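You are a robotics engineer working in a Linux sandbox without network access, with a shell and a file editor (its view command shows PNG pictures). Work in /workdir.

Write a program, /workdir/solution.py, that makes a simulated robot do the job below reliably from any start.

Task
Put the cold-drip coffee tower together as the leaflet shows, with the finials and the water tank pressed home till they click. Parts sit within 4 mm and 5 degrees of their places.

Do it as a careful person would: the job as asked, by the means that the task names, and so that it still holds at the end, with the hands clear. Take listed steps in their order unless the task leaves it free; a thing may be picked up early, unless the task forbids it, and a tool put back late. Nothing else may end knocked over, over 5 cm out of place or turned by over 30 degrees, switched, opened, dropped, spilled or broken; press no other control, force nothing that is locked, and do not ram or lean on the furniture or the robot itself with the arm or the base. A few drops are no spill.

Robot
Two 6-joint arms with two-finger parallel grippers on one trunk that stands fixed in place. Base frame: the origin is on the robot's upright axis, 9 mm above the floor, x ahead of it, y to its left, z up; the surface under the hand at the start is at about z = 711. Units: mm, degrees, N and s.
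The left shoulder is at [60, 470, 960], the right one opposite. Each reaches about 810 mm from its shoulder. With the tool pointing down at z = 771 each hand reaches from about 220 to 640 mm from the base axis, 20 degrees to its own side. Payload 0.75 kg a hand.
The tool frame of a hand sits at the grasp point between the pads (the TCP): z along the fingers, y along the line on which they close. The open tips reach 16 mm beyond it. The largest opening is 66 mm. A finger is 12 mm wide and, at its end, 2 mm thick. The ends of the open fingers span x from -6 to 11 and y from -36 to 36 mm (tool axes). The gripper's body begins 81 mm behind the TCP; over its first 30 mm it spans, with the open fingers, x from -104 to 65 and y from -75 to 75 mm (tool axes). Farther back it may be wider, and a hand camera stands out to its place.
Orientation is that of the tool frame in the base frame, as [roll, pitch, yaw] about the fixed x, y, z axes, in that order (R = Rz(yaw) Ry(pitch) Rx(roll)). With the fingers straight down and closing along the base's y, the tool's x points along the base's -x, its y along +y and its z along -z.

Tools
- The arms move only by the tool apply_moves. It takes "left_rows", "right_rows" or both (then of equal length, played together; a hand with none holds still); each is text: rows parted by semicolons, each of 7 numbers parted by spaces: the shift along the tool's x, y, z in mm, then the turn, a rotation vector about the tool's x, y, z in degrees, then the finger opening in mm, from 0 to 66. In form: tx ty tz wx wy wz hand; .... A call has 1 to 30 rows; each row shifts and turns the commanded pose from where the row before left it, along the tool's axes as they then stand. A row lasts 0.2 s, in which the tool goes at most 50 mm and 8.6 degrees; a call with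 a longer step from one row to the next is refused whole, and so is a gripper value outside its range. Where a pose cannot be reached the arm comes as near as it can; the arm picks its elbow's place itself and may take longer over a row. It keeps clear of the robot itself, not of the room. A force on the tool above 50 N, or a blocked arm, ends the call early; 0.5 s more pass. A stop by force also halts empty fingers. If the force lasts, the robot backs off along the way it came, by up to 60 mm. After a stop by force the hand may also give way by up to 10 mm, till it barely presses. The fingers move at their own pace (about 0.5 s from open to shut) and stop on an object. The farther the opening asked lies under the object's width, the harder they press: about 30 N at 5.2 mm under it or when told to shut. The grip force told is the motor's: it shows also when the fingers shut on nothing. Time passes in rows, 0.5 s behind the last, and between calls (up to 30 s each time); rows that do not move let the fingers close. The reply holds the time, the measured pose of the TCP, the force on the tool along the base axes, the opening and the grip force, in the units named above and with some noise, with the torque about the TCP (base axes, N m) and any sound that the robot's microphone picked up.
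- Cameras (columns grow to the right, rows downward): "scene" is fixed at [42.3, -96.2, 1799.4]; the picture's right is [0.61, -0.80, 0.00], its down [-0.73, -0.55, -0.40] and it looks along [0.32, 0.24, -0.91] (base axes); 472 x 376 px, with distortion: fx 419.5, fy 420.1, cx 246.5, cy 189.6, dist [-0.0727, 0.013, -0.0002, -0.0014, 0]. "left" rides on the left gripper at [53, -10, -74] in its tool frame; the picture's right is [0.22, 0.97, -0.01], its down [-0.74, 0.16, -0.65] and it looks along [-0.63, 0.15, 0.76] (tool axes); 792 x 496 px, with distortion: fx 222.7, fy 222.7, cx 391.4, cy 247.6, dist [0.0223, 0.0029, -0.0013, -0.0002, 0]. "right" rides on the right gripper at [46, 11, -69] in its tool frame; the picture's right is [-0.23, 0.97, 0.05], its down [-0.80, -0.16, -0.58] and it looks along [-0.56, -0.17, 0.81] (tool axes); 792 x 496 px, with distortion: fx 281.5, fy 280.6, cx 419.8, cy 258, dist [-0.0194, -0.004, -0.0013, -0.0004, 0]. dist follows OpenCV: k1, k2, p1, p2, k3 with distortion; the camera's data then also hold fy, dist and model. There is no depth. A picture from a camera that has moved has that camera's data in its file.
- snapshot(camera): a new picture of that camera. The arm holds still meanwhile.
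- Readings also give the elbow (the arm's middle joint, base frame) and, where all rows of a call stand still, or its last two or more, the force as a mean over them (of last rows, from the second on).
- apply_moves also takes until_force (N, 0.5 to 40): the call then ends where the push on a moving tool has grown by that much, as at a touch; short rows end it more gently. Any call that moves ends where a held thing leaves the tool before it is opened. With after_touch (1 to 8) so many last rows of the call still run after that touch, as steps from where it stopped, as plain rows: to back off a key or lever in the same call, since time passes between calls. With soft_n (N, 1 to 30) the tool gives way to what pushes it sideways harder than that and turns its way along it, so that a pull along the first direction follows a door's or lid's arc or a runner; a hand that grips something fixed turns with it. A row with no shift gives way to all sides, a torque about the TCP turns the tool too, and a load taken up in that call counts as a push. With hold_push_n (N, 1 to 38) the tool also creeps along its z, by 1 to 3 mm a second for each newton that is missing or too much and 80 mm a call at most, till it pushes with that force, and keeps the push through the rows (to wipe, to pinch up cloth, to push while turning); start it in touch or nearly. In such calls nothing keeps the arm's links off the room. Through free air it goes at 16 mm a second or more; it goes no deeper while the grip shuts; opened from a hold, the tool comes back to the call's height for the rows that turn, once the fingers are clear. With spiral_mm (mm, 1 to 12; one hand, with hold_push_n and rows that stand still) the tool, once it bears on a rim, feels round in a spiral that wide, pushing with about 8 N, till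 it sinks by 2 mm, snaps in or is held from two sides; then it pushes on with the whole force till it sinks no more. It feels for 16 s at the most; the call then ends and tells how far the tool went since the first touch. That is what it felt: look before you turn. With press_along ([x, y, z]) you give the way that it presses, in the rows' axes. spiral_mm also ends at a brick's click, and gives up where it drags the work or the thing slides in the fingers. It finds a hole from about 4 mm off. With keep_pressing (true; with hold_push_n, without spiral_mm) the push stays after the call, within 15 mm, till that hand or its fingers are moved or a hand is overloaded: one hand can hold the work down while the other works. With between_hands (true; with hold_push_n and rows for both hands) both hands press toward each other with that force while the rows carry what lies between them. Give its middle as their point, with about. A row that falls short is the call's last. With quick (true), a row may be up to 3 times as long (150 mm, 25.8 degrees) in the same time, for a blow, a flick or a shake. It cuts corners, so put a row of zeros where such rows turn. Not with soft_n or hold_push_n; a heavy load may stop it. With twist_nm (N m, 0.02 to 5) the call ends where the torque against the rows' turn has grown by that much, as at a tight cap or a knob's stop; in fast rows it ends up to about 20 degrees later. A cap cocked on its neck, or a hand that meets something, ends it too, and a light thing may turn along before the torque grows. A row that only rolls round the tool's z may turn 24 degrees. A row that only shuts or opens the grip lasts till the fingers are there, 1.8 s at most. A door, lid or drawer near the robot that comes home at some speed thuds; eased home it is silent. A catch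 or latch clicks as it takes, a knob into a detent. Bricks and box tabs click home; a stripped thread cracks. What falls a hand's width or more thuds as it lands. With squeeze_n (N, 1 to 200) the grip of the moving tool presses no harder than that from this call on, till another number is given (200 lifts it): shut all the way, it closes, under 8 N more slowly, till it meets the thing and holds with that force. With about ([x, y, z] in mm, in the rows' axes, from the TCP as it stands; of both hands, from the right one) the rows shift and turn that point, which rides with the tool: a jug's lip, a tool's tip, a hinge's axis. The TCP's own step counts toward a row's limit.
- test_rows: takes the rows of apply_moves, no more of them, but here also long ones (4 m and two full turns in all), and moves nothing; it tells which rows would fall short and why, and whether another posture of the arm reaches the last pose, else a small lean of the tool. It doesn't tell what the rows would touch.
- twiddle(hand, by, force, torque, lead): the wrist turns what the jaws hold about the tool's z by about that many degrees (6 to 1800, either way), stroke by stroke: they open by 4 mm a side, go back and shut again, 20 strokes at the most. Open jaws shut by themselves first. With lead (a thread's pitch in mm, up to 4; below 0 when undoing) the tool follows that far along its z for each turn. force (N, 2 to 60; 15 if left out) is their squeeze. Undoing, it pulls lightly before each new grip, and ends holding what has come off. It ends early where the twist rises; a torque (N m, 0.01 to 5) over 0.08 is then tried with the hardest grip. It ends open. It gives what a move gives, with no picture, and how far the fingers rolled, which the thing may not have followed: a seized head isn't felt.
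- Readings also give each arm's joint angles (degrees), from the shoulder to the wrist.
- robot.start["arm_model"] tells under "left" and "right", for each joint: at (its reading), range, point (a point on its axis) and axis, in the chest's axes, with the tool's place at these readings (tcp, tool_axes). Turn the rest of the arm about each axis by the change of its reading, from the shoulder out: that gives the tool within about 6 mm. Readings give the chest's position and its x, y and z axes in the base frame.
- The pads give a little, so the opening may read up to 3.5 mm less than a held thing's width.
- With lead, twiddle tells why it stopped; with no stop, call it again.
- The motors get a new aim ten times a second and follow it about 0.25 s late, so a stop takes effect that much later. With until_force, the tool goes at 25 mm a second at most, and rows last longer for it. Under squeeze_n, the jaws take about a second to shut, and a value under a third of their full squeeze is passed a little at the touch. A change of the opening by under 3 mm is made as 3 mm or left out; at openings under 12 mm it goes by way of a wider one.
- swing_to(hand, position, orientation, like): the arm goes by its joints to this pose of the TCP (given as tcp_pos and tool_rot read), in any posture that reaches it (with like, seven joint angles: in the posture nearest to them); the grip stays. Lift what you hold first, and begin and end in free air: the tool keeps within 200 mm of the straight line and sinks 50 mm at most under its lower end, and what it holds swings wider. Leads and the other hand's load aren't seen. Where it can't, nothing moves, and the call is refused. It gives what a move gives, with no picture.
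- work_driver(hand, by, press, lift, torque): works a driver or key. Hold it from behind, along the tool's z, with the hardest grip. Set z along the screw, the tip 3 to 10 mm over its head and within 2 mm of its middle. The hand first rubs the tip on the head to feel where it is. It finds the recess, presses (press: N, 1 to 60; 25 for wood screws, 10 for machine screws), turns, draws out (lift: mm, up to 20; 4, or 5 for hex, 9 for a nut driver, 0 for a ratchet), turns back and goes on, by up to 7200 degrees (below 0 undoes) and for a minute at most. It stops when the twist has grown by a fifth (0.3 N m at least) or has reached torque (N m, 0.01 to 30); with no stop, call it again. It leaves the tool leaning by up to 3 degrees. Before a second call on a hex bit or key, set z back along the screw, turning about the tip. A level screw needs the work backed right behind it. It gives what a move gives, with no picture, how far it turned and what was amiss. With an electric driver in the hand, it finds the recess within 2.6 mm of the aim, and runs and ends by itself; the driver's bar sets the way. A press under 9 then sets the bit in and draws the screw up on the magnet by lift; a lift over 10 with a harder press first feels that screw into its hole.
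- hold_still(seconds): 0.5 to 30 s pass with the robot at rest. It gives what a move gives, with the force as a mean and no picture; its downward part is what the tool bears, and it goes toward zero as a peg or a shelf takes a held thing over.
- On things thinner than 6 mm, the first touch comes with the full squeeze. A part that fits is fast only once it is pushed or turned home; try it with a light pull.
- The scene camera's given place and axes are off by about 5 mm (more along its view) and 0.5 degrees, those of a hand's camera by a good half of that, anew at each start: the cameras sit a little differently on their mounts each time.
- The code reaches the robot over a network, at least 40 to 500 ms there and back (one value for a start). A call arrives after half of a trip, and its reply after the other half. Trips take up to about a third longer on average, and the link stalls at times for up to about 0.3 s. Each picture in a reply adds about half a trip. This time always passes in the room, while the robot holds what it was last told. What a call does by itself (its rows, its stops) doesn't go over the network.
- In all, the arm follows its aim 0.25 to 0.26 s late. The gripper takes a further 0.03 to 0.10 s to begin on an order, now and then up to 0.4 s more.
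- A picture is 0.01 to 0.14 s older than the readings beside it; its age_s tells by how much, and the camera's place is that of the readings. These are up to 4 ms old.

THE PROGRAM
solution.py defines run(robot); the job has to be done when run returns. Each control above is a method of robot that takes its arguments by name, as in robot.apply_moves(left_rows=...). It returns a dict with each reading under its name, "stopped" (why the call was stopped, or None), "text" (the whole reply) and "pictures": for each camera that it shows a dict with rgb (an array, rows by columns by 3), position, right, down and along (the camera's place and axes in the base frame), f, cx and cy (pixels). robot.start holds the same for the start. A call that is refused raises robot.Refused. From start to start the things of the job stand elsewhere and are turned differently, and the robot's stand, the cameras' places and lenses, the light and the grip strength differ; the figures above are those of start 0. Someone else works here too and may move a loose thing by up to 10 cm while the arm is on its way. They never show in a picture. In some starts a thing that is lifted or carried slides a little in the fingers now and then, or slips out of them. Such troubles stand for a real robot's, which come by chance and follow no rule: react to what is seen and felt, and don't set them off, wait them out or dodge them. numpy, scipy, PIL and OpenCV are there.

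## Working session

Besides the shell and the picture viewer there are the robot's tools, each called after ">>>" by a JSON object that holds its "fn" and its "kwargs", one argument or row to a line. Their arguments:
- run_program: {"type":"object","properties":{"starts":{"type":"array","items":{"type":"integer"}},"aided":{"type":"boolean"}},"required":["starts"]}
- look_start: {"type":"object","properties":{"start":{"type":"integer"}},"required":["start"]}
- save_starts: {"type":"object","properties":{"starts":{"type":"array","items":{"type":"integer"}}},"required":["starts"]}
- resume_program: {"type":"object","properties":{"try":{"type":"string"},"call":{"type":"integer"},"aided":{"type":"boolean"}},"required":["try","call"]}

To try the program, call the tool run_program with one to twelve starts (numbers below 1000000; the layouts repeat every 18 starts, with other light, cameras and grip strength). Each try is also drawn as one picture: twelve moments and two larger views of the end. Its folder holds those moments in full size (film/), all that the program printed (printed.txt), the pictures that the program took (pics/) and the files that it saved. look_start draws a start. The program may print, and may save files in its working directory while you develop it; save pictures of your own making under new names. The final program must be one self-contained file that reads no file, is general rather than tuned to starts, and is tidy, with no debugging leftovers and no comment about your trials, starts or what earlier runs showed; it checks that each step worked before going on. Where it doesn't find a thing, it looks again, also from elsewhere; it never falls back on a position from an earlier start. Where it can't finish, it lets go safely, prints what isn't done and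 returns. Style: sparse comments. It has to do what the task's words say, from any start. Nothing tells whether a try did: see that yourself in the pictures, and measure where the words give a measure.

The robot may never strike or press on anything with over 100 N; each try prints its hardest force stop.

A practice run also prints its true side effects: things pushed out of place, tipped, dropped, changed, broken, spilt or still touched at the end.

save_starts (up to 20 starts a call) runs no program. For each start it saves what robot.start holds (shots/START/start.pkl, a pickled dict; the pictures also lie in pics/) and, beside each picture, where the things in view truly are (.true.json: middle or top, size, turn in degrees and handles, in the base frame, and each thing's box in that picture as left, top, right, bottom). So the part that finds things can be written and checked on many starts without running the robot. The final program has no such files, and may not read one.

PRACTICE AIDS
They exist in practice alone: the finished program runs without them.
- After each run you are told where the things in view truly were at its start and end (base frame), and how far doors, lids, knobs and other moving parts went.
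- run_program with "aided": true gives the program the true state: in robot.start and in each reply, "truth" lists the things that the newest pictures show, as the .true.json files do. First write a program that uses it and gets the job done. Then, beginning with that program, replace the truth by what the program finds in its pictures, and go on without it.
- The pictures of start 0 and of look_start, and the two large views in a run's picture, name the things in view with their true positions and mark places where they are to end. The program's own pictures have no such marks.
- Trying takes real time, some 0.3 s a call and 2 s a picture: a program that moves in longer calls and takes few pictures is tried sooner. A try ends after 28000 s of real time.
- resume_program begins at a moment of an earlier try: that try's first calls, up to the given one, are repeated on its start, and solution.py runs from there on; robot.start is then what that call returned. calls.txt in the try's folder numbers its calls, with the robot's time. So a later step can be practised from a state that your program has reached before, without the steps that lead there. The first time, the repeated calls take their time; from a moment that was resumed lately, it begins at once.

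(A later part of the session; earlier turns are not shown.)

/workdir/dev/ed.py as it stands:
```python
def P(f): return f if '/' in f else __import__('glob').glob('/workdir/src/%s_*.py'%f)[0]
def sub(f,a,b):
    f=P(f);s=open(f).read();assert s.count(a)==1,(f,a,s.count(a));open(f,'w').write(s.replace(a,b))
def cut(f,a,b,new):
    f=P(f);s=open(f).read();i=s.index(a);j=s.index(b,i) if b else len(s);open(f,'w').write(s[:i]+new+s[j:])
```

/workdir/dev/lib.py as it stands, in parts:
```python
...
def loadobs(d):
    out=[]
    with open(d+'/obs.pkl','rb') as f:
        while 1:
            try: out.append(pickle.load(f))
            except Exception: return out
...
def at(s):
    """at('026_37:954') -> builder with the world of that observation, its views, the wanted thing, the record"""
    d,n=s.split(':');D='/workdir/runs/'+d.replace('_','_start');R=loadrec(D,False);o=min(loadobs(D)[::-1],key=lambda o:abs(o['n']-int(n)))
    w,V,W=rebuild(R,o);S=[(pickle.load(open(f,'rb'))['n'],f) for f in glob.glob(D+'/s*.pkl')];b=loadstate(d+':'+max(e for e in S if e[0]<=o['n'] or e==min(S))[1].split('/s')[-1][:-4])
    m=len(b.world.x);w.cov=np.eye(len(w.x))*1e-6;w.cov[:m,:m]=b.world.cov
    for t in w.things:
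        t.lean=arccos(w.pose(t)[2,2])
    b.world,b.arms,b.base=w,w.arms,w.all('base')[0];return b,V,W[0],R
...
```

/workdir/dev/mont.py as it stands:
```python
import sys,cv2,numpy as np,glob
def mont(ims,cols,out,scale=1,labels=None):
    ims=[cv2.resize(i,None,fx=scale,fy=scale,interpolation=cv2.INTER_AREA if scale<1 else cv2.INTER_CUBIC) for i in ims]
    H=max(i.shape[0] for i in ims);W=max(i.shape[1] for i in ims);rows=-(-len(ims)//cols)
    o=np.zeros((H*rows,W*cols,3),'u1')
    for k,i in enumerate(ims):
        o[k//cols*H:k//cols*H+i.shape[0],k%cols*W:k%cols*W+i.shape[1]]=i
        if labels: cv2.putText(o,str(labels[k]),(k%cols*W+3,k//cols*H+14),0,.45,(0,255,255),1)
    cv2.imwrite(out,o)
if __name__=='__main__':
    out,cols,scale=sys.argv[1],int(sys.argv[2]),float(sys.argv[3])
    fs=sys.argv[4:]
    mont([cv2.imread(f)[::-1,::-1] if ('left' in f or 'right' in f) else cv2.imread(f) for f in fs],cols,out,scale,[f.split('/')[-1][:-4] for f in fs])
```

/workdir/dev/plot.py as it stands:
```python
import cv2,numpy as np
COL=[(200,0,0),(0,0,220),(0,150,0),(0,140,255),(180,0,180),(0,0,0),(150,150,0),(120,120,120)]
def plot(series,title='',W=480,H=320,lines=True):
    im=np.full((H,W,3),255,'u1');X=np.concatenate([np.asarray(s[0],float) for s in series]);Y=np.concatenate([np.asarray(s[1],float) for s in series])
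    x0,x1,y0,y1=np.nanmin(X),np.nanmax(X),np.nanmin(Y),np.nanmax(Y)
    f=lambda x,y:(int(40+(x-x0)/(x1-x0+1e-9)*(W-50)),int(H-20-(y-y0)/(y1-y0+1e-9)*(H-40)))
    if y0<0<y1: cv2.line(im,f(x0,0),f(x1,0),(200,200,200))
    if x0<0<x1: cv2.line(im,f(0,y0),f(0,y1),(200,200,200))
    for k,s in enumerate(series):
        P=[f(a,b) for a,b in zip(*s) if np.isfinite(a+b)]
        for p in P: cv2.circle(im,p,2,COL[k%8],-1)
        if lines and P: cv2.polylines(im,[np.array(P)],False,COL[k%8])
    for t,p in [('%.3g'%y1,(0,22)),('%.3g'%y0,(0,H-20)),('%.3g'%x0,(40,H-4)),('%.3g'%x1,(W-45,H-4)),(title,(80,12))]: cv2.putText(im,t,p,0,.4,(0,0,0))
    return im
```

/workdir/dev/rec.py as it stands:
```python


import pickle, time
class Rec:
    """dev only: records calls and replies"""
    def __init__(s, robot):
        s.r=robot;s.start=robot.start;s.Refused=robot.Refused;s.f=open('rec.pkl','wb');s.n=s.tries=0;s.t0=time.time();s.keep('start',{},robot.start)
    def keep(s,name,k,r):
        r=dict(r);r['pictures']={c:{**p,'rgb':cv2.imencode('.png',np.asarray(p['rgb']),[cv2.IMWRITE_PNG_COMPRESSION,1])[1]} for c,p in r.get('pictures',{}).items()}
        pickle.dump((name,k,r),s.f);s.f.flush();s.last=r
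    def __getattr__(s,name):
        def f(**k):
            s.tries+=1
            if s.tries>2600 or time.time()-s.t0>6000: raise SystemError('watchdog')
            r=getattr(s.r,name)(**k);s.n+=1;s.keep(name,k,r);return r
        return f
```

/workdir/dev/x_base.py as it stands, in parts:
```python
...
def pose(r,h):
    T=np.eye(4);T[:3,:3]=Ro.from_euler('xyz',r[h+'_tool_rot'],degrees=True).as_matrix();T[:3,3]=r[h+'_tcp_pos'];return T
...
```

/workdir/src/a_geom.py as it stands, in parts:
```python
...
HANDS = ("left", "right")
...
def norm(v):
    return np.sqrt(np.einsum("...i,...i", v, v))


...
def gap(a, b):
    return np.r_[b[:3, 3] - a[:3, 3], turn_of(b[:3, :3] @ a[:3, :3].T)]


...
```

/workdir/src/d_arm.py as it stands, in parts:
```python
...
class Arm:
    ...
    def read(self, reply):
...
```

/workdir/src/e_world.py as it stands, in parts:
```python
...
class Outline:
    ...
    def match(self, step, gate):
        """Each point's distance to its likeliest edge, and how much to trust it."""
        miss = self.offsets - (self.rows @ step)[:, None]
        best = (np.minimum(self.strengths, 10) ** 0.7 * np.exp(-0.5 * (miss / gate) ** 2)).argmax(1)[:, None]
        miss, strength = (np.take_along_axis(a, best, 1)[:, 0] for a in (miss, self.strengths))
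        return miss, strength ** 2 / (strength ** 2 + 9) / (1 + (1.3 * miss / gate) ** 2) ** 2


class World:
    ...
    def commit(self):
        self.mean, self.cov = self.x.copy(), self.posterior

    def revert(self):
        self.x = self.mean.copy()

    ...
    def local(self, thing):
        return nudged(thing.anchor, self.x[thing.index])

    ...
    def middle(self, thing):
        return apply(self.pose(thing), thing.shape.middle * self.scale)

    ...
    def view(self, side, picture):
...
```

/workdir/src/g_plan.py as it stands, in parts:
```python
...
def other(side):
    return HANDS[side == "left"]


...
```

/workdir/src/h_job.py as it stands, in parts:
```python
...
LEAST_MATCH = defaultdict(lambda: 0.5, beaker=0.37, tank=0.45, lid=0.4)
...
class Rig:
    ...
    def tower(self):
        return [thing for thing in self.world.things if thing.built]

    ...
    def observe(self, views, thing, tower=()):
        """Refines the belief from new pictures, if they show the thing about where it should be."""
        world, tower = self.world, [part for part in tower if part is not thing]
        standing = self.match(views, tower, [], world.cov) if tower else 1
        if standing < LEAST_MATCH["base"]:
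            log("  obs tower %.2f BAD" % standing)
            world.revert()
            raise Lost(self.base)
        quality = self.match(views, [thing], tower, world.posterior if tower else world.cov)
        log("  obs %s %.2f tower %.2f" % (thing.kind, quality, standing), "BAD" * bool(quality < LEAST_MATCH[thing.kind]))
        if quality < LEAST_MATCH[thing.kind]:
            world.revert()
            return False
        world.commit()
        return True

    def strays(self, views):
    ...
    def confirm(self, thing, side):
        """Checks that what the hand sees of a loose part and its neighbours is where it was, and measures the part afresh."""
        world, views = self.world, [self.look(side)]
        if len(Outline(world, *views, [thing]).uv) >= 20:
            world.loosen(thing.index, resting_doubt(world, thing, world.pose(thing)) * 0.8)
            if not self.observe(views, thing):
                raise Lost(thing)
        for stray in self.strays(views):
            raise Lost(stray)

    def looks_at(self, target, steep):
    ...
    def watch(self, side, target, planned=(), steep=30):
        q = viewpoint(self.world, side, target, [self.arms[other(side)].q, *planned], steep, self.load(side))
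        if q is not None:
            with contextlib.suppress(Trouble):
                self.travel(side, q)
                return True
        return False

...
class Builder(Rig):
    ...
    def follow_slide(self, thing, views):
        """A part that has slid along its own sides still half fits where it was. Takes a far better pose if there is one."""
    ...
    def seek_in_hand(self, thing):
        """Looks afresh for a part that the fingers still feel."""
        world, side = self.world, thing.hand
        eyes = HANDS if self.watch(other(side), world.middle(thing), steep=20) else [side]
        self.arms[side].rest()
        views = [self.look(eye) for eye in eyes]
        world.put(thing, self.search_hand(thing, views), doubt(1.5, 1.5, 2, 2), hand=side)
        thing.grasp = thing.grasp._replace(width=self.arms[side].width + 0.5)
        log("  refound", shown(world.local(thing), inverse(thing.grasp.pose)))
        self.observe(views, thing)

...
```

```bash
cd /workdir; cat src/g_plan.py
```

```text
# ---------------------------------------------------------------- planning

HOME = np.radians([0, -35, 115, 0, 85, 0])
LIMITS = np.radians([[-120, -100, 24, -170, -100, -170], [120, 66, 172, 170, 121, 170]])
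# Where the fingers can take each turned part, the usual way first: (height, radius, how far beyond the TCP).
GRIPS = {"coaster": [(9.3, 30, 12), (6, 30, 10)], "beaker": [(58, 28, 9), (35, 28, 11), (12, 28, 11)],
         "long post": [(105, 10, 10), (113, 10, 12), (85, 10, 11), (55, 10, 11), (24, 10, 12), (141, 4, 12)],
         "cup": [(54, 27, 9), (28, 27, 11)], "sieve": [(36.5, 6.5, 11), (18, 3, 11)], "spreader": [(10, 30, 11), (6, 30, 12)],
         "short post": [(73, 10, 10), (80, 10, 12), (55, 10, 11), (32, 10, 11), (9, 10, 12), (100, 4, 12)],
         "finial": [(9, 9, 11)], "valve": [(39, 16.8, 9), (33, 16.8, 12)],
         "tank": [(61, 28.5, 2), (74, 28.5, 9), (40, 28.5, 9)], "lid": [(21, 8, 11), (7.5, 30, 11), (7.5, 30, 5)]}
# Rims to pinch where a part is too wide to come free of the open fingers: (point, thickness, pad).
RIMS = {"spreader": [([0, -28.9, 13.8], 2.5, 13)]}
# The favourite angle between the fingers and a part's axis, where that isn't 20 degrees.
LEANS = {"coaster": 10, "long post": 30, "sieve": 10, "spreader": 10, "short post": 30, "tank": 60}
# Tilts from which these parts drop back on their foot when they are let go on the table.
TILTS = {"sieve": (20, 35), "lid": (25, 45, 60, 73)}
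# Where shut fingers can hook into a flat part, or bear on its cork, to drag it: (radius, height).
DRAGS = {"coaster": (22, 14), "filter shelf": (8, 7), "spreader": (19, 14), "valve shelf": (0, 7)}
ROLLERS = ("long post", "short post", "finial")
SHELF_PAD, WALL_GAP = 12.0, 40.0
SIGHT_LINES = np.array([(0, -14, 0), (0, -7, 0), (0, 0, 0), (0, 7, 0), (0, 14, 0), (-20, 0, -15), (-40, 0, -20)])
WORST, DETOUR, LONGEST_PUSH = 30.0, 5.0, 90

Grasp = namedtuple("Grasp", "side pose width pad usual")
Station = namedtuple("Station", "pose grip above slide opening q cost")
Option = namedtuple("Option", "cost grasp stations")
Stroke = namedtuple("Stroke", "side start above q end shift drags")


class Trouble(Exception):
    pass


def other(side):
    return HANDS[side == "left"]


def alike(a, b):
    return norm(gap(a, b) * [1, 1, 1, 57, 57, 57]) < 15


def holds(thing, scale):
    """Ways to hold a part: (awkwardness, the tool's axes, the point between the pads, width, pad, whether it's usual)."""
    if thing.kind not in GRIPS:
        outer, bore = POST_CIRCLE / 2 + thing.shape.rounding, thing.shape.bore
        places, leans, favourite = [([0, -(outer + bore) / 2, 6.5], outer - bore, SHELF_PAD)], range(-30, 31, 10), 0
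    else:
        places = [(UP * height, 2 * radius, pad) for height, radius, pad in GRIPS[thing.kind]] + RIMS.get(thing.kind, [])
        places.sort(key=lambda place: place[1] * scale > WIDEST - 3)
        leans, favourite = range(0, 171, 10), LEANS.get(thing.kind, 20)
    for (i, place), lean, roll in itertools.product(enumerate(places), leans, (0, np.pi)):
        cost = ((abs(lean) - favourite) / 25) ** 2 + bool(roll and lean) * (0.5 + abs(lean) / 40)
        yield min(cost, 6 + cost / 6) + 3 * bool(i), tool_rot(np.pi * (lean < 0), abs(lean) * DEG, roll), *place, not i
    for roll in (-np.pi / 2, np.pi / 2) * (thing.kind == "finial"):
        yield 12, tool_rot(0, np.pi / 2, roll), thing.shape.middle, thing.shape.height, 12, False


def hand_gaps(tool, opening, points):
    """How near points come to the fingers, and to the rest of the hand."""
    gaps = [solid.distance(unapply(pose, points)).min() for solid, pose in hand_solids(tool, opening)]
    return min(gaps[:-len(PALM)]), min(gaps[-len(PALM):])


def grasps(thing, side, scale):
    """Tool poses in the part's frame; each stands for all its turns about the part's axis."""
    for cost, rot, at, width, pad, usual in holds(thing, scale):
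        pose = frame(rot, np.multiply(at, scale) - pad * rot[:, 2])
        fingers, palm = hand_gaps(pose, width * scale + 6, thing.shape.cloud * scale)
        if palm > 8 and (fingers > 0 or thing.kind not in GRIPS):
            failures = sum(old.side == side and alike(old.pose, pose) for old in thing.failed)
            yield Option(cost + 2 * failures, Grasp(side, pose, width * scale, pad, usual), ())


def spins(thing):
    return [frame(rot_z(a * DEG)) for a in range(0, 360, 15 if thing.kind in GRIPS else 120)]


def skews(thing, grasp, pose):
    """Tool poses in a part's frame from which the closing fingers turn it into a grasp, with the angles."""
    middle = frame(None, apply(grasp.pose, grasp.pad * UP))
    turns = thing.kind in ROLLERS and abs(pose[2, 2]) < 0.4 and abs(grasp.pose[2, 1]) < 0.5
    return [(middle @ frame(rot_x(angle * DEG)) @ inverse(middle) @ grasp.pose, abs(angle))
            for angle in (-18, 18, -36, 36) if turns]


def landing(world, thing, pose):
    """Where a part comes to rest that is let go on the table in this pose."""
    if lies_flat(world, thing, pose):
        return pose
    slip = unit(pose[:3, 2] * [1, 1, 0]) * (1 - pose[2, 2]) * thing.shape.radius * 0.9
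    return frame(None, np.r_[(pose[:3, 3] - slip)[:2], world.table])


def span(width):
    return min(WIDEST, width + 12)


def strain(q, leeway=0.0):
    """How awkward a posture is for fine work."""
    room = np.minimum(q - LIMITS[0], LIMITS[1] - q) / DEG
    if (room + leeway * np.array([1, 1, 2, 1, 1, 1])).min() < 0 or abs(q[4]) < (10 - leeway) * DEG:
        return np.inf
    return (np.exp(-room / 9).sum() * 3 + 6 * np.exp(-(abs(q[4]) / DEG - 10) / 7)
            + 8 * np.exp(-max(q[2] / DEG - 24, 0) / 5) + 0.25 * q[3] ** 2 + 0.06 * q[5] ** 2)


class Room:
    """What one arm and its load have to keep clear of."""

    def __init__(self, world, side, without=(), other_arm=()):
        self.world, self.side = world, side
        clouds = [world.cloud(thing) for thing in world.things if thing not in without and thing.hand != side]
        far = other(side)
        for q in other_arm:
            clouds += [apply(pose, solid.cloud) for solid, pose in
                       hand_solids(world.tool(far, q), world.arms[far].width) + link_solids(far, q)]
        self.clouds = clouds = clouds + world.shunned
        self.middles = np.array([cloud.mean(0) for cloud in clouds])
        self.extents = np.array([norm(cloud - cloud.mean(0)).max() for cloud in clouds])
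        # The table's top, and the wall behind the leaflet.
        self.bounds = np.r_[UP, -world.table][None]
        for leaflet in world.all("leaflet"):
            front = unit(world.pose(leaflet)[:3, 2] * [1, 1, 0])
            self.bounds = np.vstack([self.bounds, np.r_[front, WALL_GAP - (world.cloud(leaflet) @ front).min()]])

    def distance(self, solid, pose, scale=1.0):
        middle, extent = apply(pose, solid.middle * scale), solid.extent * scale + 45
        own = apply(pose, solid.cloud * scale)
        least = min((own @ self.bounds[:, :3].T + self.bounds[:, 3]).min(), 45)
        if middle[0] - extent < PLATE_EDGE:
            least = min(least, PLATE.distance(own).min())
        for i in np.flatnonzero(norm(self.middles - middle) < self.extents + extent):
            points = self.clouds[i][norm(self.clouds[i] - middle) < extent]
            if len(points):
                least = min(least, solid.distance(unapply(pose, points) / scale).min() * scale)
        return least

    def off_body(self, q, opening):
        tool = chain(self.side, q)[0]
        if PLATE.distance(tool[:3, 3]) > 280:
            return np.inf
        hand = np.vstack([apply(pose, solid.cloud) for solid, pose in hand_solids(tool, opening)])
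        return min(solid.distance(hand).min() for solid in BODY) - PLATE_MARGIN

    def clearances(self, q, opening):
        """Free space round the fingers, and round the rest of the arm."""
        solids = hand_solids(self.world.tool(self.side, q), opening) + link_solids(self.side, q)[1:]
        found = [(solid is FINGER[0], self.distance(solid, pose)) for solid, pose in solids]
        return min(d for tip, d in found if tip), min(self.off_body(q, opening), *(d for tip, d in found if not tip))

    def clearance(self, q, opening, load=None):
        least = min(self.clearances(q, opening))
        if load:
            shape, local = load
            least = min(least, self.distance(shape, self.world.tool(self.side, q) @ local, self.world.scale))
        return least

    def slide(self, thing, grasp, tool, q):
        """The level shift by which the hand goes in and out round a part that nearly fills it or lies by the plate."""
        back = unit(np.cross(tool[:3, 1], UP))
        back *= np.sign(back[0] if tool[0, 3] < PLATE_EDGE + 110 else back @ (SHOULDER[self.side] - tool[:3, 3]))
        for far in [16 * (grasp.width > WIDEST - 7)] + [30, 45, 60] * (thing.kind in GRIPS):
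            column = (self.world.joints(self.side, shifted(tool, far * back + rise * UP), q) for rise in range(0, 120, 20))
            if tool[0, 3] > PLATE_EDGE + 170 or all(self.off_body(at, span(grasp.width)) > 4 for at in column):
                return far * back
        return None

    def way_out(self, tool, q, opening, load, part, bound, leeway=0.0):
        """The cost of rising from a part into free air, straight up or else backward, and where that ends."""
        for slant in (0, 0.8):
            for rise in range(35, 180, 20):
                above = shifted(tool, rise * (UP - slant * unit(tool[:3, 2] * [1, 1, 0])))
                high = self.world.joints(self.side, above, q)
                cost = strain(high, leeway) / 2 + 5 * slant
                if cost >= bound or min(self.clearances(high, opening)) + leeway < 4:
                    break
                if min(hand_gaps(above, opening, part)) > 8 and self.clearance(high, opening, load) > 24:
                    return cost, above
        return np.inf, None

    def station(self, thing, grasp, pose, bound, sunk, taking):
        """The best way for the hand to stand at a part in this pose, and where above that it is free."""
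        # A finger gets inside a rim only from above.
        if thing.kind in RIMS and grasp.width < 10 and pose[2, 2] < 0.8:
            return None
        world, side, best, options = self.world, self.side, None, []
        # A part never sits in the hand quite as planned.
        leeway = 2.0 if thing.hand == side else 0.0
        part, load = apply(pose, thing.shape.cloud * world.scale), (thing.shape, inverse(grasp.pose))
        overhang = PLATE_EDGE + 30 - part[:, 0].min()
        for spin, (grip, skew) in itertools.product(spins(thing), [(grasp.pose, 0)] + skews(thing, grasp, pose) * taking):
            tool = pose @ spin @ grip
            if abs(tool[2, 1]) < 0.55 and tool[2, 2] < 0.4:
                q = world.joints(side, tool, HOME / 2)
                cost = strain(q, leeway) + 8 * tool[2, 1] ** 2 + skew / 4
                options.append((cost, len(options), tool, q, grip, grasp.width + skew / 3))
        for cost, _, tool, q, grip, girth in sorted(options):
            if cost >= bound:
                break
            for opening in (span(girth), span(girth - 6)):
                fingers, rest = self.clearances(q, opening)
                if not -3 < fingers < 1.5:
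                    break
                cost += 1.5
            slide = self.slide(thing, grasp, tool, q) if fingers + leeway >= 0.5 and rest + leeway >= 4 else None
            if slide is None:
                continue
            if slide.any() and min(self.clearances(world.joints(side, shifted(tool, slide), q), opening)) < -leeway:
                continue
            cost += 3 * np.exp(-max(fingers, 0) / 3) + 6 * np.exp(-(rest - 4) / 6) + max(0, norm(slide) - 16) / 15
            start = shifted(tool, [max(overhang, slide[0], 0), 0, sunk])
            extra, above = self.way_out(start, q, opening, load, part, bound - cost, leeway)
            if cost + extra < bound:
                bound = cost + extra
                best = Station(tool, grip, above, slide, opening, q, bound)
        return best

    def route(self, start, goal, opening, load, barred, rng):
        """Postures to swing through, with as wide a margin as there is room for."""
        world, side, stops = self.world, self.side, []
        for share in (0, 1, 0.3, 0.65):
            q = start + share * (goal - start)
            tool = world.tool(side, q)
            for rise, back in ((60, 0), (130, 0), (130, 50), (230, 0), (220, 100), (40, 110), (130, 200)):
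                stops.append(world.joints(side, shifted(tool, rise * UP - back * rot_z(q[0])[:, 0]), q))
            stops += [np.r_[q[0], HOME[1:]], np.r_[q[0], HOME[1:3], q[3:]], np.r_[q[0], np.radians([-35, 95, 0, 70, 0])]]
        for margin in (35, 24, 14):
            stops = [q for q in stops if (q > LIMITS[0]).all() and (q < LIMITS[1]).all()]
            way = self.shortest([start, goal] + stops, opening, load, barred, margin)
            if way:
                return way
            stops += [q + 0.25 * rng.normal(size=6) for q in stops[:20]]
        raise Trouble("the %s arm has no free way" % side)

    def shortest(self, nodes, opening, load, barred, margin):
        """The shortest way from the first posture to the second by way of the others, or None. A load is kept low."""
        free = [min(margin, self.clearance(q, opening, load) - 5) for q in nodes[:2]] + [margin] * len(nodes)
        blocked = [any(np.allclose(q, bad, atol=0.03) for bad in barred) for q in nodes]
        heights = np.array([chain(self.side, q)[0][2, 3] for q in nodes])
        tolls = 0.5 + bool(load) * ((heights - heights[:2].max()).clip(0) / 50 + (heights - heights[:2].min()).clip(0) / 400)

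        def clear(a, b):
            path = np.linspace(nodes[a], nodes[b], int(np.abs(nodes[b] - nodes[a]) @ [20, 20, 15, 8, 8, 4]) + 3)
            track = np.array([chain(self.side, q)[0][:3, 3] for q in path])
            needed = np.minimum(free[a] + 0.1 * norm(track - track[0]), free[b] + 0.1 * norm(track - track[-1]))
            return (track[:, 2].min() > track[[0, -1], 2].min() - 40
                    and all(self.clearance(q, opening, load) >= min(least, margin) for q, least in zip(path, needed)))

        queue, reached = [(0.0, 0.0, [0])], set()
        while queue:
            _, length, way = heapq.heappop(queue)
            if way[-1] in reached or (len(way) > 1 and not clear(*way[-2:])):
                continue
            if way[-1] == 1:
                return [nodes[i] for i in way[1:]]
            reached.add(way[-1])
            for i, q in enumerate(nodes):
                if not blocked[i] or (i == 1 and len(way) > 1):
                    further = length + tolls[i] + np.abs(q - nodes[way[-1]]).max()
                    heapq.heappush(queue, (further + np.abs(nodes[1] - q).max(), further, way + [i]))
        return None


class Planner:
    """Chooses hand, grasp and stations for taking one part to a pose, by way of the table if need be."""

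    def __init__(self, world, thing, mat, without=None):
        self.world, self.thing, self.mat = world, thing, mat
        self.rooms = {side: Room(world, side, [thing, without]) for side in HANDS}
        self.bare = [option for side in HANDS for option in grasps(thing, side, world.scale)]

    def best(self, options, pose, sunk=0.0, bound=WORST):
        """The cheapest of the options once it also has to stand at this pose, or None."""
        found = None
        for cost, grasp, stations in sorted(options, key=lambda option: option.cost):
            taking = not (stations or self.thing.hand)
            station = cost < bound and self.rooms[grasp.side].station(self.thing, grasp, pose, bound - cost, sunk, taking)
            if station:
                bound = cost + station.cost
                found = Option(bound, grasp, stations + (station,))
        return found

    def every(self, pose, sunk=0.0):
        """The options that can stand at this pose; unusual ones only if there are few others."""
        found = []
        for usual in (True, False):
            if len(found) < 6:
                found += filter(None, (self.best([option], pose, sunk) for option in self.bare if option.grasp.usual == usual))
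        return found

    def effort(self):
        option = self.best(self.bare, self.world.pose(self.thing))
        return option.cost if option else 2 * WORST

    def starts(self):
        thing = self.thing
        if thing.hand:
            return [Option(0.0, thing.grasp._replace(pose=inverse(self.world.local(thing))), ())]
        return self.every(self.world.pose(thing))

    def spots(self, mat):
        """Poses in which the part could wait on the table."""
        world, shape, scale = self.world, self.thing.shape, self.world.scale
        taken = np.vstack([world.cloud(thing) for thing in world.things if thing is not self.thing])
        free = cKDTree(taken[:, :2]).query(mat[:, :2])[0] - shape.extent * scale
        reach = np.array([norm((mat - SHOULDER[side])[:, :2]) for side in HANDS])
        places = []
        for awkward in [reach.max(0)] * 5 + list(np.abs(reach - 450)):
            score = awkward - 2 * np.minimum(free, 60) + 1e4 * (free < 6)
            places.append(mat[np.argmin(score + sum(1e3 * (norm(mat - place) < 70) for place in places))])
        now = self.thing.lean
        ways = [(lean, period) for lean, _, period in shape.rests()
                if (shape.stands if not lean else 85 * DEG < lean < max(now, np.pi / 2) + 0.1 or abs(lean - now) < 0.1)]
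        ways += [(tilt * DEG, 2 * np.pi) for tilt in TILTS.get(self.thing.kind, ()) if now > 0.5]
        for (lean, period), place in itertools.product(sorted(ways), places * bool(free.max() >= 6)):
            for angle in np.arange(0, period + 1e-6 * (not period), 45 * DEG):
                rot = rot_z(angle) @ rot_y(lean)
                yield frame(rot, np.r_[(place - rot @ shape.middle * scale)[:2], world.table + shape.depth(lean) * scale])

    def park(self):
        """The option for setting the part down well away from the tower, and the spot."""
        away = norm((self.mat - self.world.pose(self.world.all("base")[0])[:3, 3])[:, :2]) > 200 + self.thing.shape.extent
        starts = self.starts()
        found = [(self.best(starts, spot), spot) for spot in self.spots(self.mat[away])]
        found = [(option, spot) for option, spot in found if option]
        if not found:
            raise Trouble("there is no room to put the %s down" % self.thing.kind)
        return min(found, key=lambda entry: entry[0].cost - 10 * entry[1][2, 2])

    def plan(self, goal, sunk, rng):
        """The option to carry out next, and the spot on the table where it ends, unless it ends at the goal."""
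        starts = self.starts()
        chosen, via = self.best(starts, goal, sunk), None
        bound = chosen.cost - DETOUR if chosen else 2 * WORST
        if bound > DETOUR:
            ends = self.every(goal, sunk)
            spots = [spot for spot in self.spots(self.mat) if not any(alike(spot, old) for old in self.thing.waits)]
            least = min([option.cost for option in ends] + [bound])
            for spot in spots:
                first = self.best(starts, spot, 0, bound - least)
                second = first and self.best(ends, landing(self.world, self.thing, spot), 0, bound - first.cost)
                if second:
                    chosen, via, bound = first, spot, first.cost + second.cost
            for spot in sorted(spots, key=lambda spot: 0.1 * rng.random() - spot[2, 2]):
                if ends and not chosen:
                    chosen, via = self.best(starts, spot), spot
        if not chosen:
            raise Trouble("no hand can bring the %s to its place" % self.thing.kind)
        return chosen, via

    def pusher(self, point, way, drags):
        """The best way for shut fingers to come down on or behind a point and go on: (free length, side, pose, above, q)."""
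        world, options, best = self.world, [], (0,)
        for side, heading, tilt, roll in itertools.product(HANDS, range(0, 360, 30), (5, 25, 42, 49, 56), range(0, 360, 90)):
            rot = tool_rot(heading * DEG, tilt * DEG, roll * DEG)
            tool = frame(rot, point - 16 * rot[:, 2])
            if not drags or rot[:, 2] @ way < 0:
                options.append((strain(world.joints(side, tool, HOME / 2)) + tilt / 20, len(options), side, tool))
        rooms = {side: Room(world, side) for side in HANDS}
        for (cost, _, side, tool), back in itertools.product(sorted(options), [0] if drags else [6, 22]):
            if cost > WORST or best[0] == LONGEST_PUSH:
                break
            start, q = shifted(tool, -back * way), world.joints(side, tool, HOME / 2)

            def free(room, by):
                return np.greater(room.clearances(world.joints(side, shifted(start, by), q), 0), (0.5, 4)).all()

            if (drags or free(rooms[side], 0)) and free(rooms[side], 20 * UP):
                lengths = range(0, LONGEST_PUSH + 1, 15)
                far = max(itertools.takewhile(lambda far: free(self.rooms[side], (far + back) * way), lengths), default=0)
                above = rooms[side].way_out(start, q, 0, None, point[None], WORST)[1] if far > best[0] else None
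                if above is not None:
                    best = far, side, start, above, q
        return best

    def stroke(self):
        """The straight push or drag that leaves the part easiest to take, or None."""
        world, shape, kind = self.world, self.thing.shape, self.thing.kind
        pose, cloud, others = world.pose(self.thing), world.cloud(self.thing), np.vstack(self.rooms["left"].clouds)
        middle, foot, best, bound = cloud.mean(0), cloud[:, 2].min(), None, WORST
        steps, mat = np.arange(0, LONGEST_PUSH + 1, 5), cKDTree(self.mat[:, :2])
        for angle in bearing(pose[:3, 2]) + np.radians(np.arange(0, 360, 30)):
            way, along = rot_z(angle)[:, 0], (cloud - middle) @ rot_z(angle)
            gaps = np.array([shape.distance(unapply(shifted(pose, far * way), others) / world.scale).min() for far in steps])
            off_mat = mat.query((middle + np.outer(steps, way))[:, :2])[0]
            room = 5 * np.cumprod((gaps > min(gaps[0], 4) - 1.5) & (off_mat < max(off_mat[0] + 3, 15)))[1:].sum()
            rear = along[np.argmin(along[:, 0] + 3 * np.abs(along[:, 1]))]
            points = [np.r_[(middle + (rear[0] - 6) * way)[:2], np.clip(middle[2] + rear[2] - 8, foot + 6.5, foot + 20)]]
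            if kind in DRAGS and pose[2, 2] > 0.9:
                points.append(pose[:3, 3] + DRAGS[kind] @ np.array([way, UP]) * world.scale)
            for drags, point in enumerate(points if room >= 30 else []):
                reach, *pusher = self.pusher(point, way, drags)
                for far in range(30, min(room, reach) + 1, 15):
                    toll = far / 30 + DETOUR * (drags == (kind in GRIPS))
                    after = self.best(self.bare, shifted(pose, far * way), 0, bound - toll)
                    if after:
                        bound, best = after.cost + toll, Stroke(*pusher, point + far * way, far * way, drags)
        return best


def viewpoint(world, side, target, other_arm, steep, load):
    """A posture from which this hand's camera has a near, free and fresh view of a point, or None."""
    room, far, options = Room(world, side, other_arm=other_arm), other(side), []
    poses = {thing: world.pose(thing) for thing in world.things if not thing.hand}
    solids = hand_solids(world.tool(far, other_arm[-1]), world.arms[far].width) + [(PLATE, np.eye(4))]
    for distance, height, swerve in itertools.product((190, 240, 300, 380), (20, 32, 45, 60), range(-160, 161, 20)):
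        heading = bearing(target - SHOULDER[side]) + swerve * DEG
        ray = rot_z(heading) @ rot_y(height * DEG)[:, 0]
        eye, rot = target - distance * ray, tool_rot(heading, (72 - height) * DEG)
        q = world.joints(side, frame(rot, eye - rot @ world.mount(side)[:3, 3]), HOME)
        if (q > LIMITS[0] + 0.05).all() and (q < LIMITS[1] - 0.05).all() and abs(q[4]) > 8 * DEG:
            points = target - 25 * ray + SIGHT_LINES @ rot_z(heading).T
            hidden = world.hidden(points, eye, poses)
            for solid, pose in solids:
                hidden |= solid.depth(unapply(pose, eye), unit(points - eye) @ pose[:3, :3], 5) < distance
            stale = norm(eye - (world.tool(side) @ world.mount(side))[:3, 3]) < 50
            cost = distance / 100 + abs(height - steep) / 25 + abs(swerve) / 80 + 5 * hidden.mean() + 2 * stale
            options.append((cost, len(options), q))
    return next((q for _, _, q in sorted(options) if room.clearance(q, WIDEST, load) > 40), None)
```

```bash
cd /workdir; cat > /tmp/e.py <<'E'
exec(open('/workdir/dev/ed.py').read())
sub('h','''        quality = self.match(views, [thing], tower, world.posterior if tower else world.cov)
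        log("  obs %s %.2f tower %.2f" % (thing.kind, quality, standing), "BAD" * bool(quality < LEAST_MATCH[thing.kind]))
        if quality < LEAST_MATCH[thing.kind]:
            world.revert()
            return False
        world.commit()
        return True
''','''        kept, own = (world.x, world.posterior), [view for view in views if view.side == thing.hand]
        quality = self.match(views, [thing], tower, world.posterior if tower else world.cov)
        log("  obs %s %.2f tower %.2f" % (thing.kind, quality, standing), "BAD" * bool(quality < LEAST_MATCH[thing.kind]))
        if quality >= LEAST_MATCH[thing.kind]:
            world.commit()
            return True
        if tower and own:
            # Cameras that disagree by a millimetre pull a held part off its edges, so its own camera decides.
            world.x, world.posterior = kept
            world.commit()
            return self.observe(own, thing)
        world.revert()
        return False
''')
sub('h','''        world, side = self.world, thing.hand
        eyes = HANDS if self.watch(other(side), world.middle(thing), steep=20) else [side]''','''        world, side, was = self.world, thing.hand, self.world.local(thing)
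        eyes = HANDS if self.watch(other(side), world.middle(thing), steep=20) else [side]''')
sub('h','''        self.observe(views, thing)

    def recover''','''        self.observe(views, thing)
        # If it sat like that all along, it has to be taken another way.
        thing.failed += [thing.grasp] * bool(norm(gap(was, world.local(thing))[:3]) < 3)

    def recover''')
E
python3 /tmp/e.py
cd dev; export OMP_NUM_THREADS=1 OPENBLAS_NUM_THREADS=1; cat > /tmp/t.py <<'E'
exec(open('/workdir/dev/lib.py').read())
log=print
b,V,t,R=at('046_164:344')
O=loadobs('/workdir/runs/046_start164')
o=[o for o in O if o['n']==344][0]
w=b.world;T=b.tower()
w.mean,w.cov=o['prior'][0].copy(),o['prior'][1].copy();w.revert()
print(b.observe(V,t,T));b.follow_slide(t,V);print(w.middle(t)-w.pose(b.base)[:3,3])
E
python3 /tmp/t.py; cd ..; python3 dev/ev.py 046 2>&1 | cut -c1-220 | head -70
```

```text
    searched 0.78 0.79
    searched 0.44 0.44
  obs cup 0.44 tower 0.78 BAD
  obs cup 0.98 tower 1.00 
True
[ -1.42   0.21 206.27]
046_158 156 peck beaker | 308 LOST filter shelf* | 341 LOST filter shelf | 791 peck finial | 909 LOST tank* 
046_162 194 peck beakerx2 | 523 LOST spreader | 785 peck finial 
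046_163 194 peck long | 713 TAMP | 756 LOST finial* | 825 TAMPx2 
046_164 176 SLID | 344 LOST cup* | 349 refound | 354 LOST cup* | 359 refound | 364 LOST cup* | 369 refound | 374 LOST cup* | 379 refound | 384 LOST cup* | 389 refound | 394 LOST cup* | 399 refound | 404 LOST cup* | 409 r
046_165 584 LOST valve shelf* 
046_166 123 peck coaster | 131 LOST base | 193 LOST beaker* | 238 peck beaker | 847 TAMP 
046_167  
046_168 202 peck long | 342 peck filterS | 469 peck spreaderx4 
046_170 684 TAMPx2 
046_171 270 peck longx2 | 441 LOST spreader* | 764 TAMP 
046_172 148 peck beakerx4 | 296 peck longx4 
```

```bash
cd /workdir/runs; grep -E "LOST|TROUBLE|STOP|SLID|stray|found|false|PUSH|TAMP|RELAY|force|blocked" 046_start1{62,63,65,66,67,68,70,71,72}/log.txt | cut -c10-150 | head -70; for d in 046_*; do echo $d $(grep -c " at [1-9]" $d/log.txt) $(grep -E " at [4-7] " $d/log.txt | wc -l); done
```

```text
162/log.txt:96/148   to ('RELAY', array([305.,  85., 712.]), np.float64(1.0))
162/log.txt:523/752   LOST spreader [ 308.4 -158.2  720.7] None
162/log.txt:544/756   found spreader [338.1 -97.8   9. ] [-0.  0.  1.]
162/log.txt:810/1191   to ('RELAY', array([320. ,  -5. , 711.7]), np.float64(1.0))
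162/log.txt:890/1313   to ('RELAY', array([320. ,  -5. , 711.6]), np.float64(1.0))
163/log.txt:713/974   TAMP left 20.00000000000001 [-0.7  0.6 -0.3]
163/log.txt:756/1044   LOST finial [ 519.2 -321.   781.7] right
163/log.txt:768/1044   found finial [ 527.6 -389.2    8.6] [-0.3  0.9  0.1]
163/log.txt:825/1134   TAMP left 0.0 [-0.  1.  0.]
163/log.txt:904/1242   TAMP right 10.000000000000012 [-0.2 -1.  -0.2]
165/log.txt:584/910   LOST valve shelf [ 376.2 -179.5  917.1] right
165/log.txt:605/910   found valve shelf [ 367.2 -200.9    5. ] [0. 0. 1.]
166/log.txt:131/211   LOST base [399.9 111.4 740.9] None
166/log.txt:139/217   found tower [401.1 107.  728.2] 0.0
166/log.txt:193/326   LOST beaker [229.3 481.8 801.2] left
166/log.txt:205/329   found beaker [241.2 492.4  37.4] [-0.  0.  1.]
166/log.txt:730/1200   to ('RELAY', array([290. ,  -5. , 728.1]), np.float64(1.0))
166/log.txt:847/1399   TAMP left 0.0 [-0.6  0.8  0. ]
167/log.txt:96/144   to ('RELAY', array([350. ,  10. , 716.8]), np.float64(1.0))
167/log.txt:693/959   to ('RELAY', array([320. ,  -5. , 716.5]), np.float64(1.0))
167/log.txt:777/1086   to ('RELAY', array([320. ,  -5. , 716.5]), np.float64(1.0))
168/log.txt:639/853   to ('RELAY', array([ 290. , -140. ,  718.4]), np.float64(1.0))
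168/log.txt:708/948   to ('RELAY', array([305. , -50. , 718.4]), np.float64(1.0))
170/log.txt:684/926   TAMP left 0.0 [-0.9  0.5 -0. ]
170/log.txt:809/1092   TAMP right 0.0 [-1.  -0.3 -0. ]
171/log.txt:441/624   LOST spreader [ 355.  -373.4  805. ] right
171/log.txt:452/624   found spreader [ 338.2 -393.4    7.9] [ 0. -0.  1.]
171/log.txt:764/1079   TAMP left 0.0 [-0.1  1.  -0. ]
046_start158 2 0
046_start162 3 0
046_start163 1 0
046_start164 0 0
046_start165 0 0
046_start166 2 0
046_start167 0 0
046_start168 6 1
046_start170 0 0
046_start171 2 0
046_start172 8 2
```

```bash
cd /workdir/runs; tail -qn3 046_*/printed.txt 045_start15*/printed.txt | cut -c1-200; dmesg 2>/dev/null | tail -5; ls -l --time-style=full-iso 046_*/log.txt 046_*/solution.py 046_*/film.png | cut -c30-120
```

```text
Looking afresh for the filter shelf.
Looking afresh for the tank, which has slipped from the fingers.
[] cpu 187 mem 276
Looking afresh for the spreader.
Looking afresh for the finial, which has slipped from the fingers.
6 the cup does not go into its place
['a cup is not in place', 'a sieve is not in place'] cpu 207 mem 339
Looking afresh for the valve shelf, which has slipped from the fingers.
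[] cpu 178 mem 291
Looking afresh for the base.
Looking afresh for the beaker, which has slipped from the fingers.
[] cpu 208 mem 343
[] cpu 174 mem 340
Looking afresh for the spreader, which has slipped from the fingers.
[] cpu 165 mem 280
The filter shelf is not where it was; looking for it.
The valve has slipped from the fingers; looking for it.
[] cpu 210 mem 317
[] cpu 160 mem 280
The finial is not where it was; looking for it.
[] cpu 154 mem 278
The beaker is not where it was; looking for it.
[] cpu 193 mem 324
The tank is not where it was; looking for it.
[] cpu 183 mem 316
The finial is not where it was; looking for it.
15 the finial does not go into its place
['a finial is not in place', 'a valve is not in place'] cpu 526 mem 396
[] cpu 145 mem 271
158 1970-01-01 00:00:00.000000000 +0000 046_start158/film.png
197 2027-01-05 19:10:26.710405430 +0000 046_start158/log.txt
941 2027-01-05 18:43:20.167697405 +0000 046_start158/solution.py
038 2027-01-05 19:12:09.878409781 +0000 046_start162/log.txt
941 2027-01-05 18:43:43.724735904 +0000 046_start162/solution.py
942 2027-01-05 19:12:05.378409592 +0000 046_start163/log.txt
941 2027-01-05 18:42:42.980551356 +0000 046_start163/solution.py
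590 1970-01-01 00:00:00.000000000 +0000 046_start164/film.png
909 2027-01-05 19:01:35.166383010 +0000 046_start164/log.txt
941 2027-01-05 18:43:20.324768177 +0000 046_start164/solution.py
072 1970-01-01 00:00:00.000000000 +0000 046_start165/film.png
433 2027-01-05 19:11:44.394408707 +0000 046_start165/log.txt
941 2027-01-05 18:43:05.865304335 +0000 046_start165/solution.py
940 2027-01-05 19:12:00.714409395 +0000 046_start166/log.txt
941 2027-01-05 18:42:41.178988418 +0000 046_start166/solution.py
665 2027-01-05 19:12:06.418409636 +0000 046_start167/log.txt
941 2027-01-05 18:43:05.177352923 +0000 046_start167/solution.py
869 1970-01-01 00:00:00.000000000 +0000 046_start168/film.png
340 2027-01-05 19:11:46.442408793 +0000 046_start168/log.txt
941 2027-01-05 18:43:24.948548414 +0000 046_start168/solution.py
389 1970-01-01 00:00:00.000000000 +0000 046_start170/film.png
227 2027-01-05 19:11:45.630713986 +0000 046_start170/log.txt
941 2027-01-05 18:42:42.900109729 +0000 046_start170/solution.py
306 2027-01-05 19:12:09.078409748 +0000 046_start171/log.txt
941 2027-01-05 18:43:29.573898492 +0000 046_start171/solution.py
199 1970-01-01 00:00:00.000000000 +0000 046_start172/film.png
330 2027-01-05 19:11:37.498408416 +0000 046_start172/log.txt
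941 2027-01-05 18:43:44.966045312 +0000 046_start172/solution.py
```

```bash
cd /workdir; cp -r src dev/src_047; python3 dev/build.py | tail -2; cp solution.py dev/final_047.py; python3 dev/build.py dev/rec.py dev/e2.py | tail -1
```

```text
unused row 877
2430 lines; long: []
```

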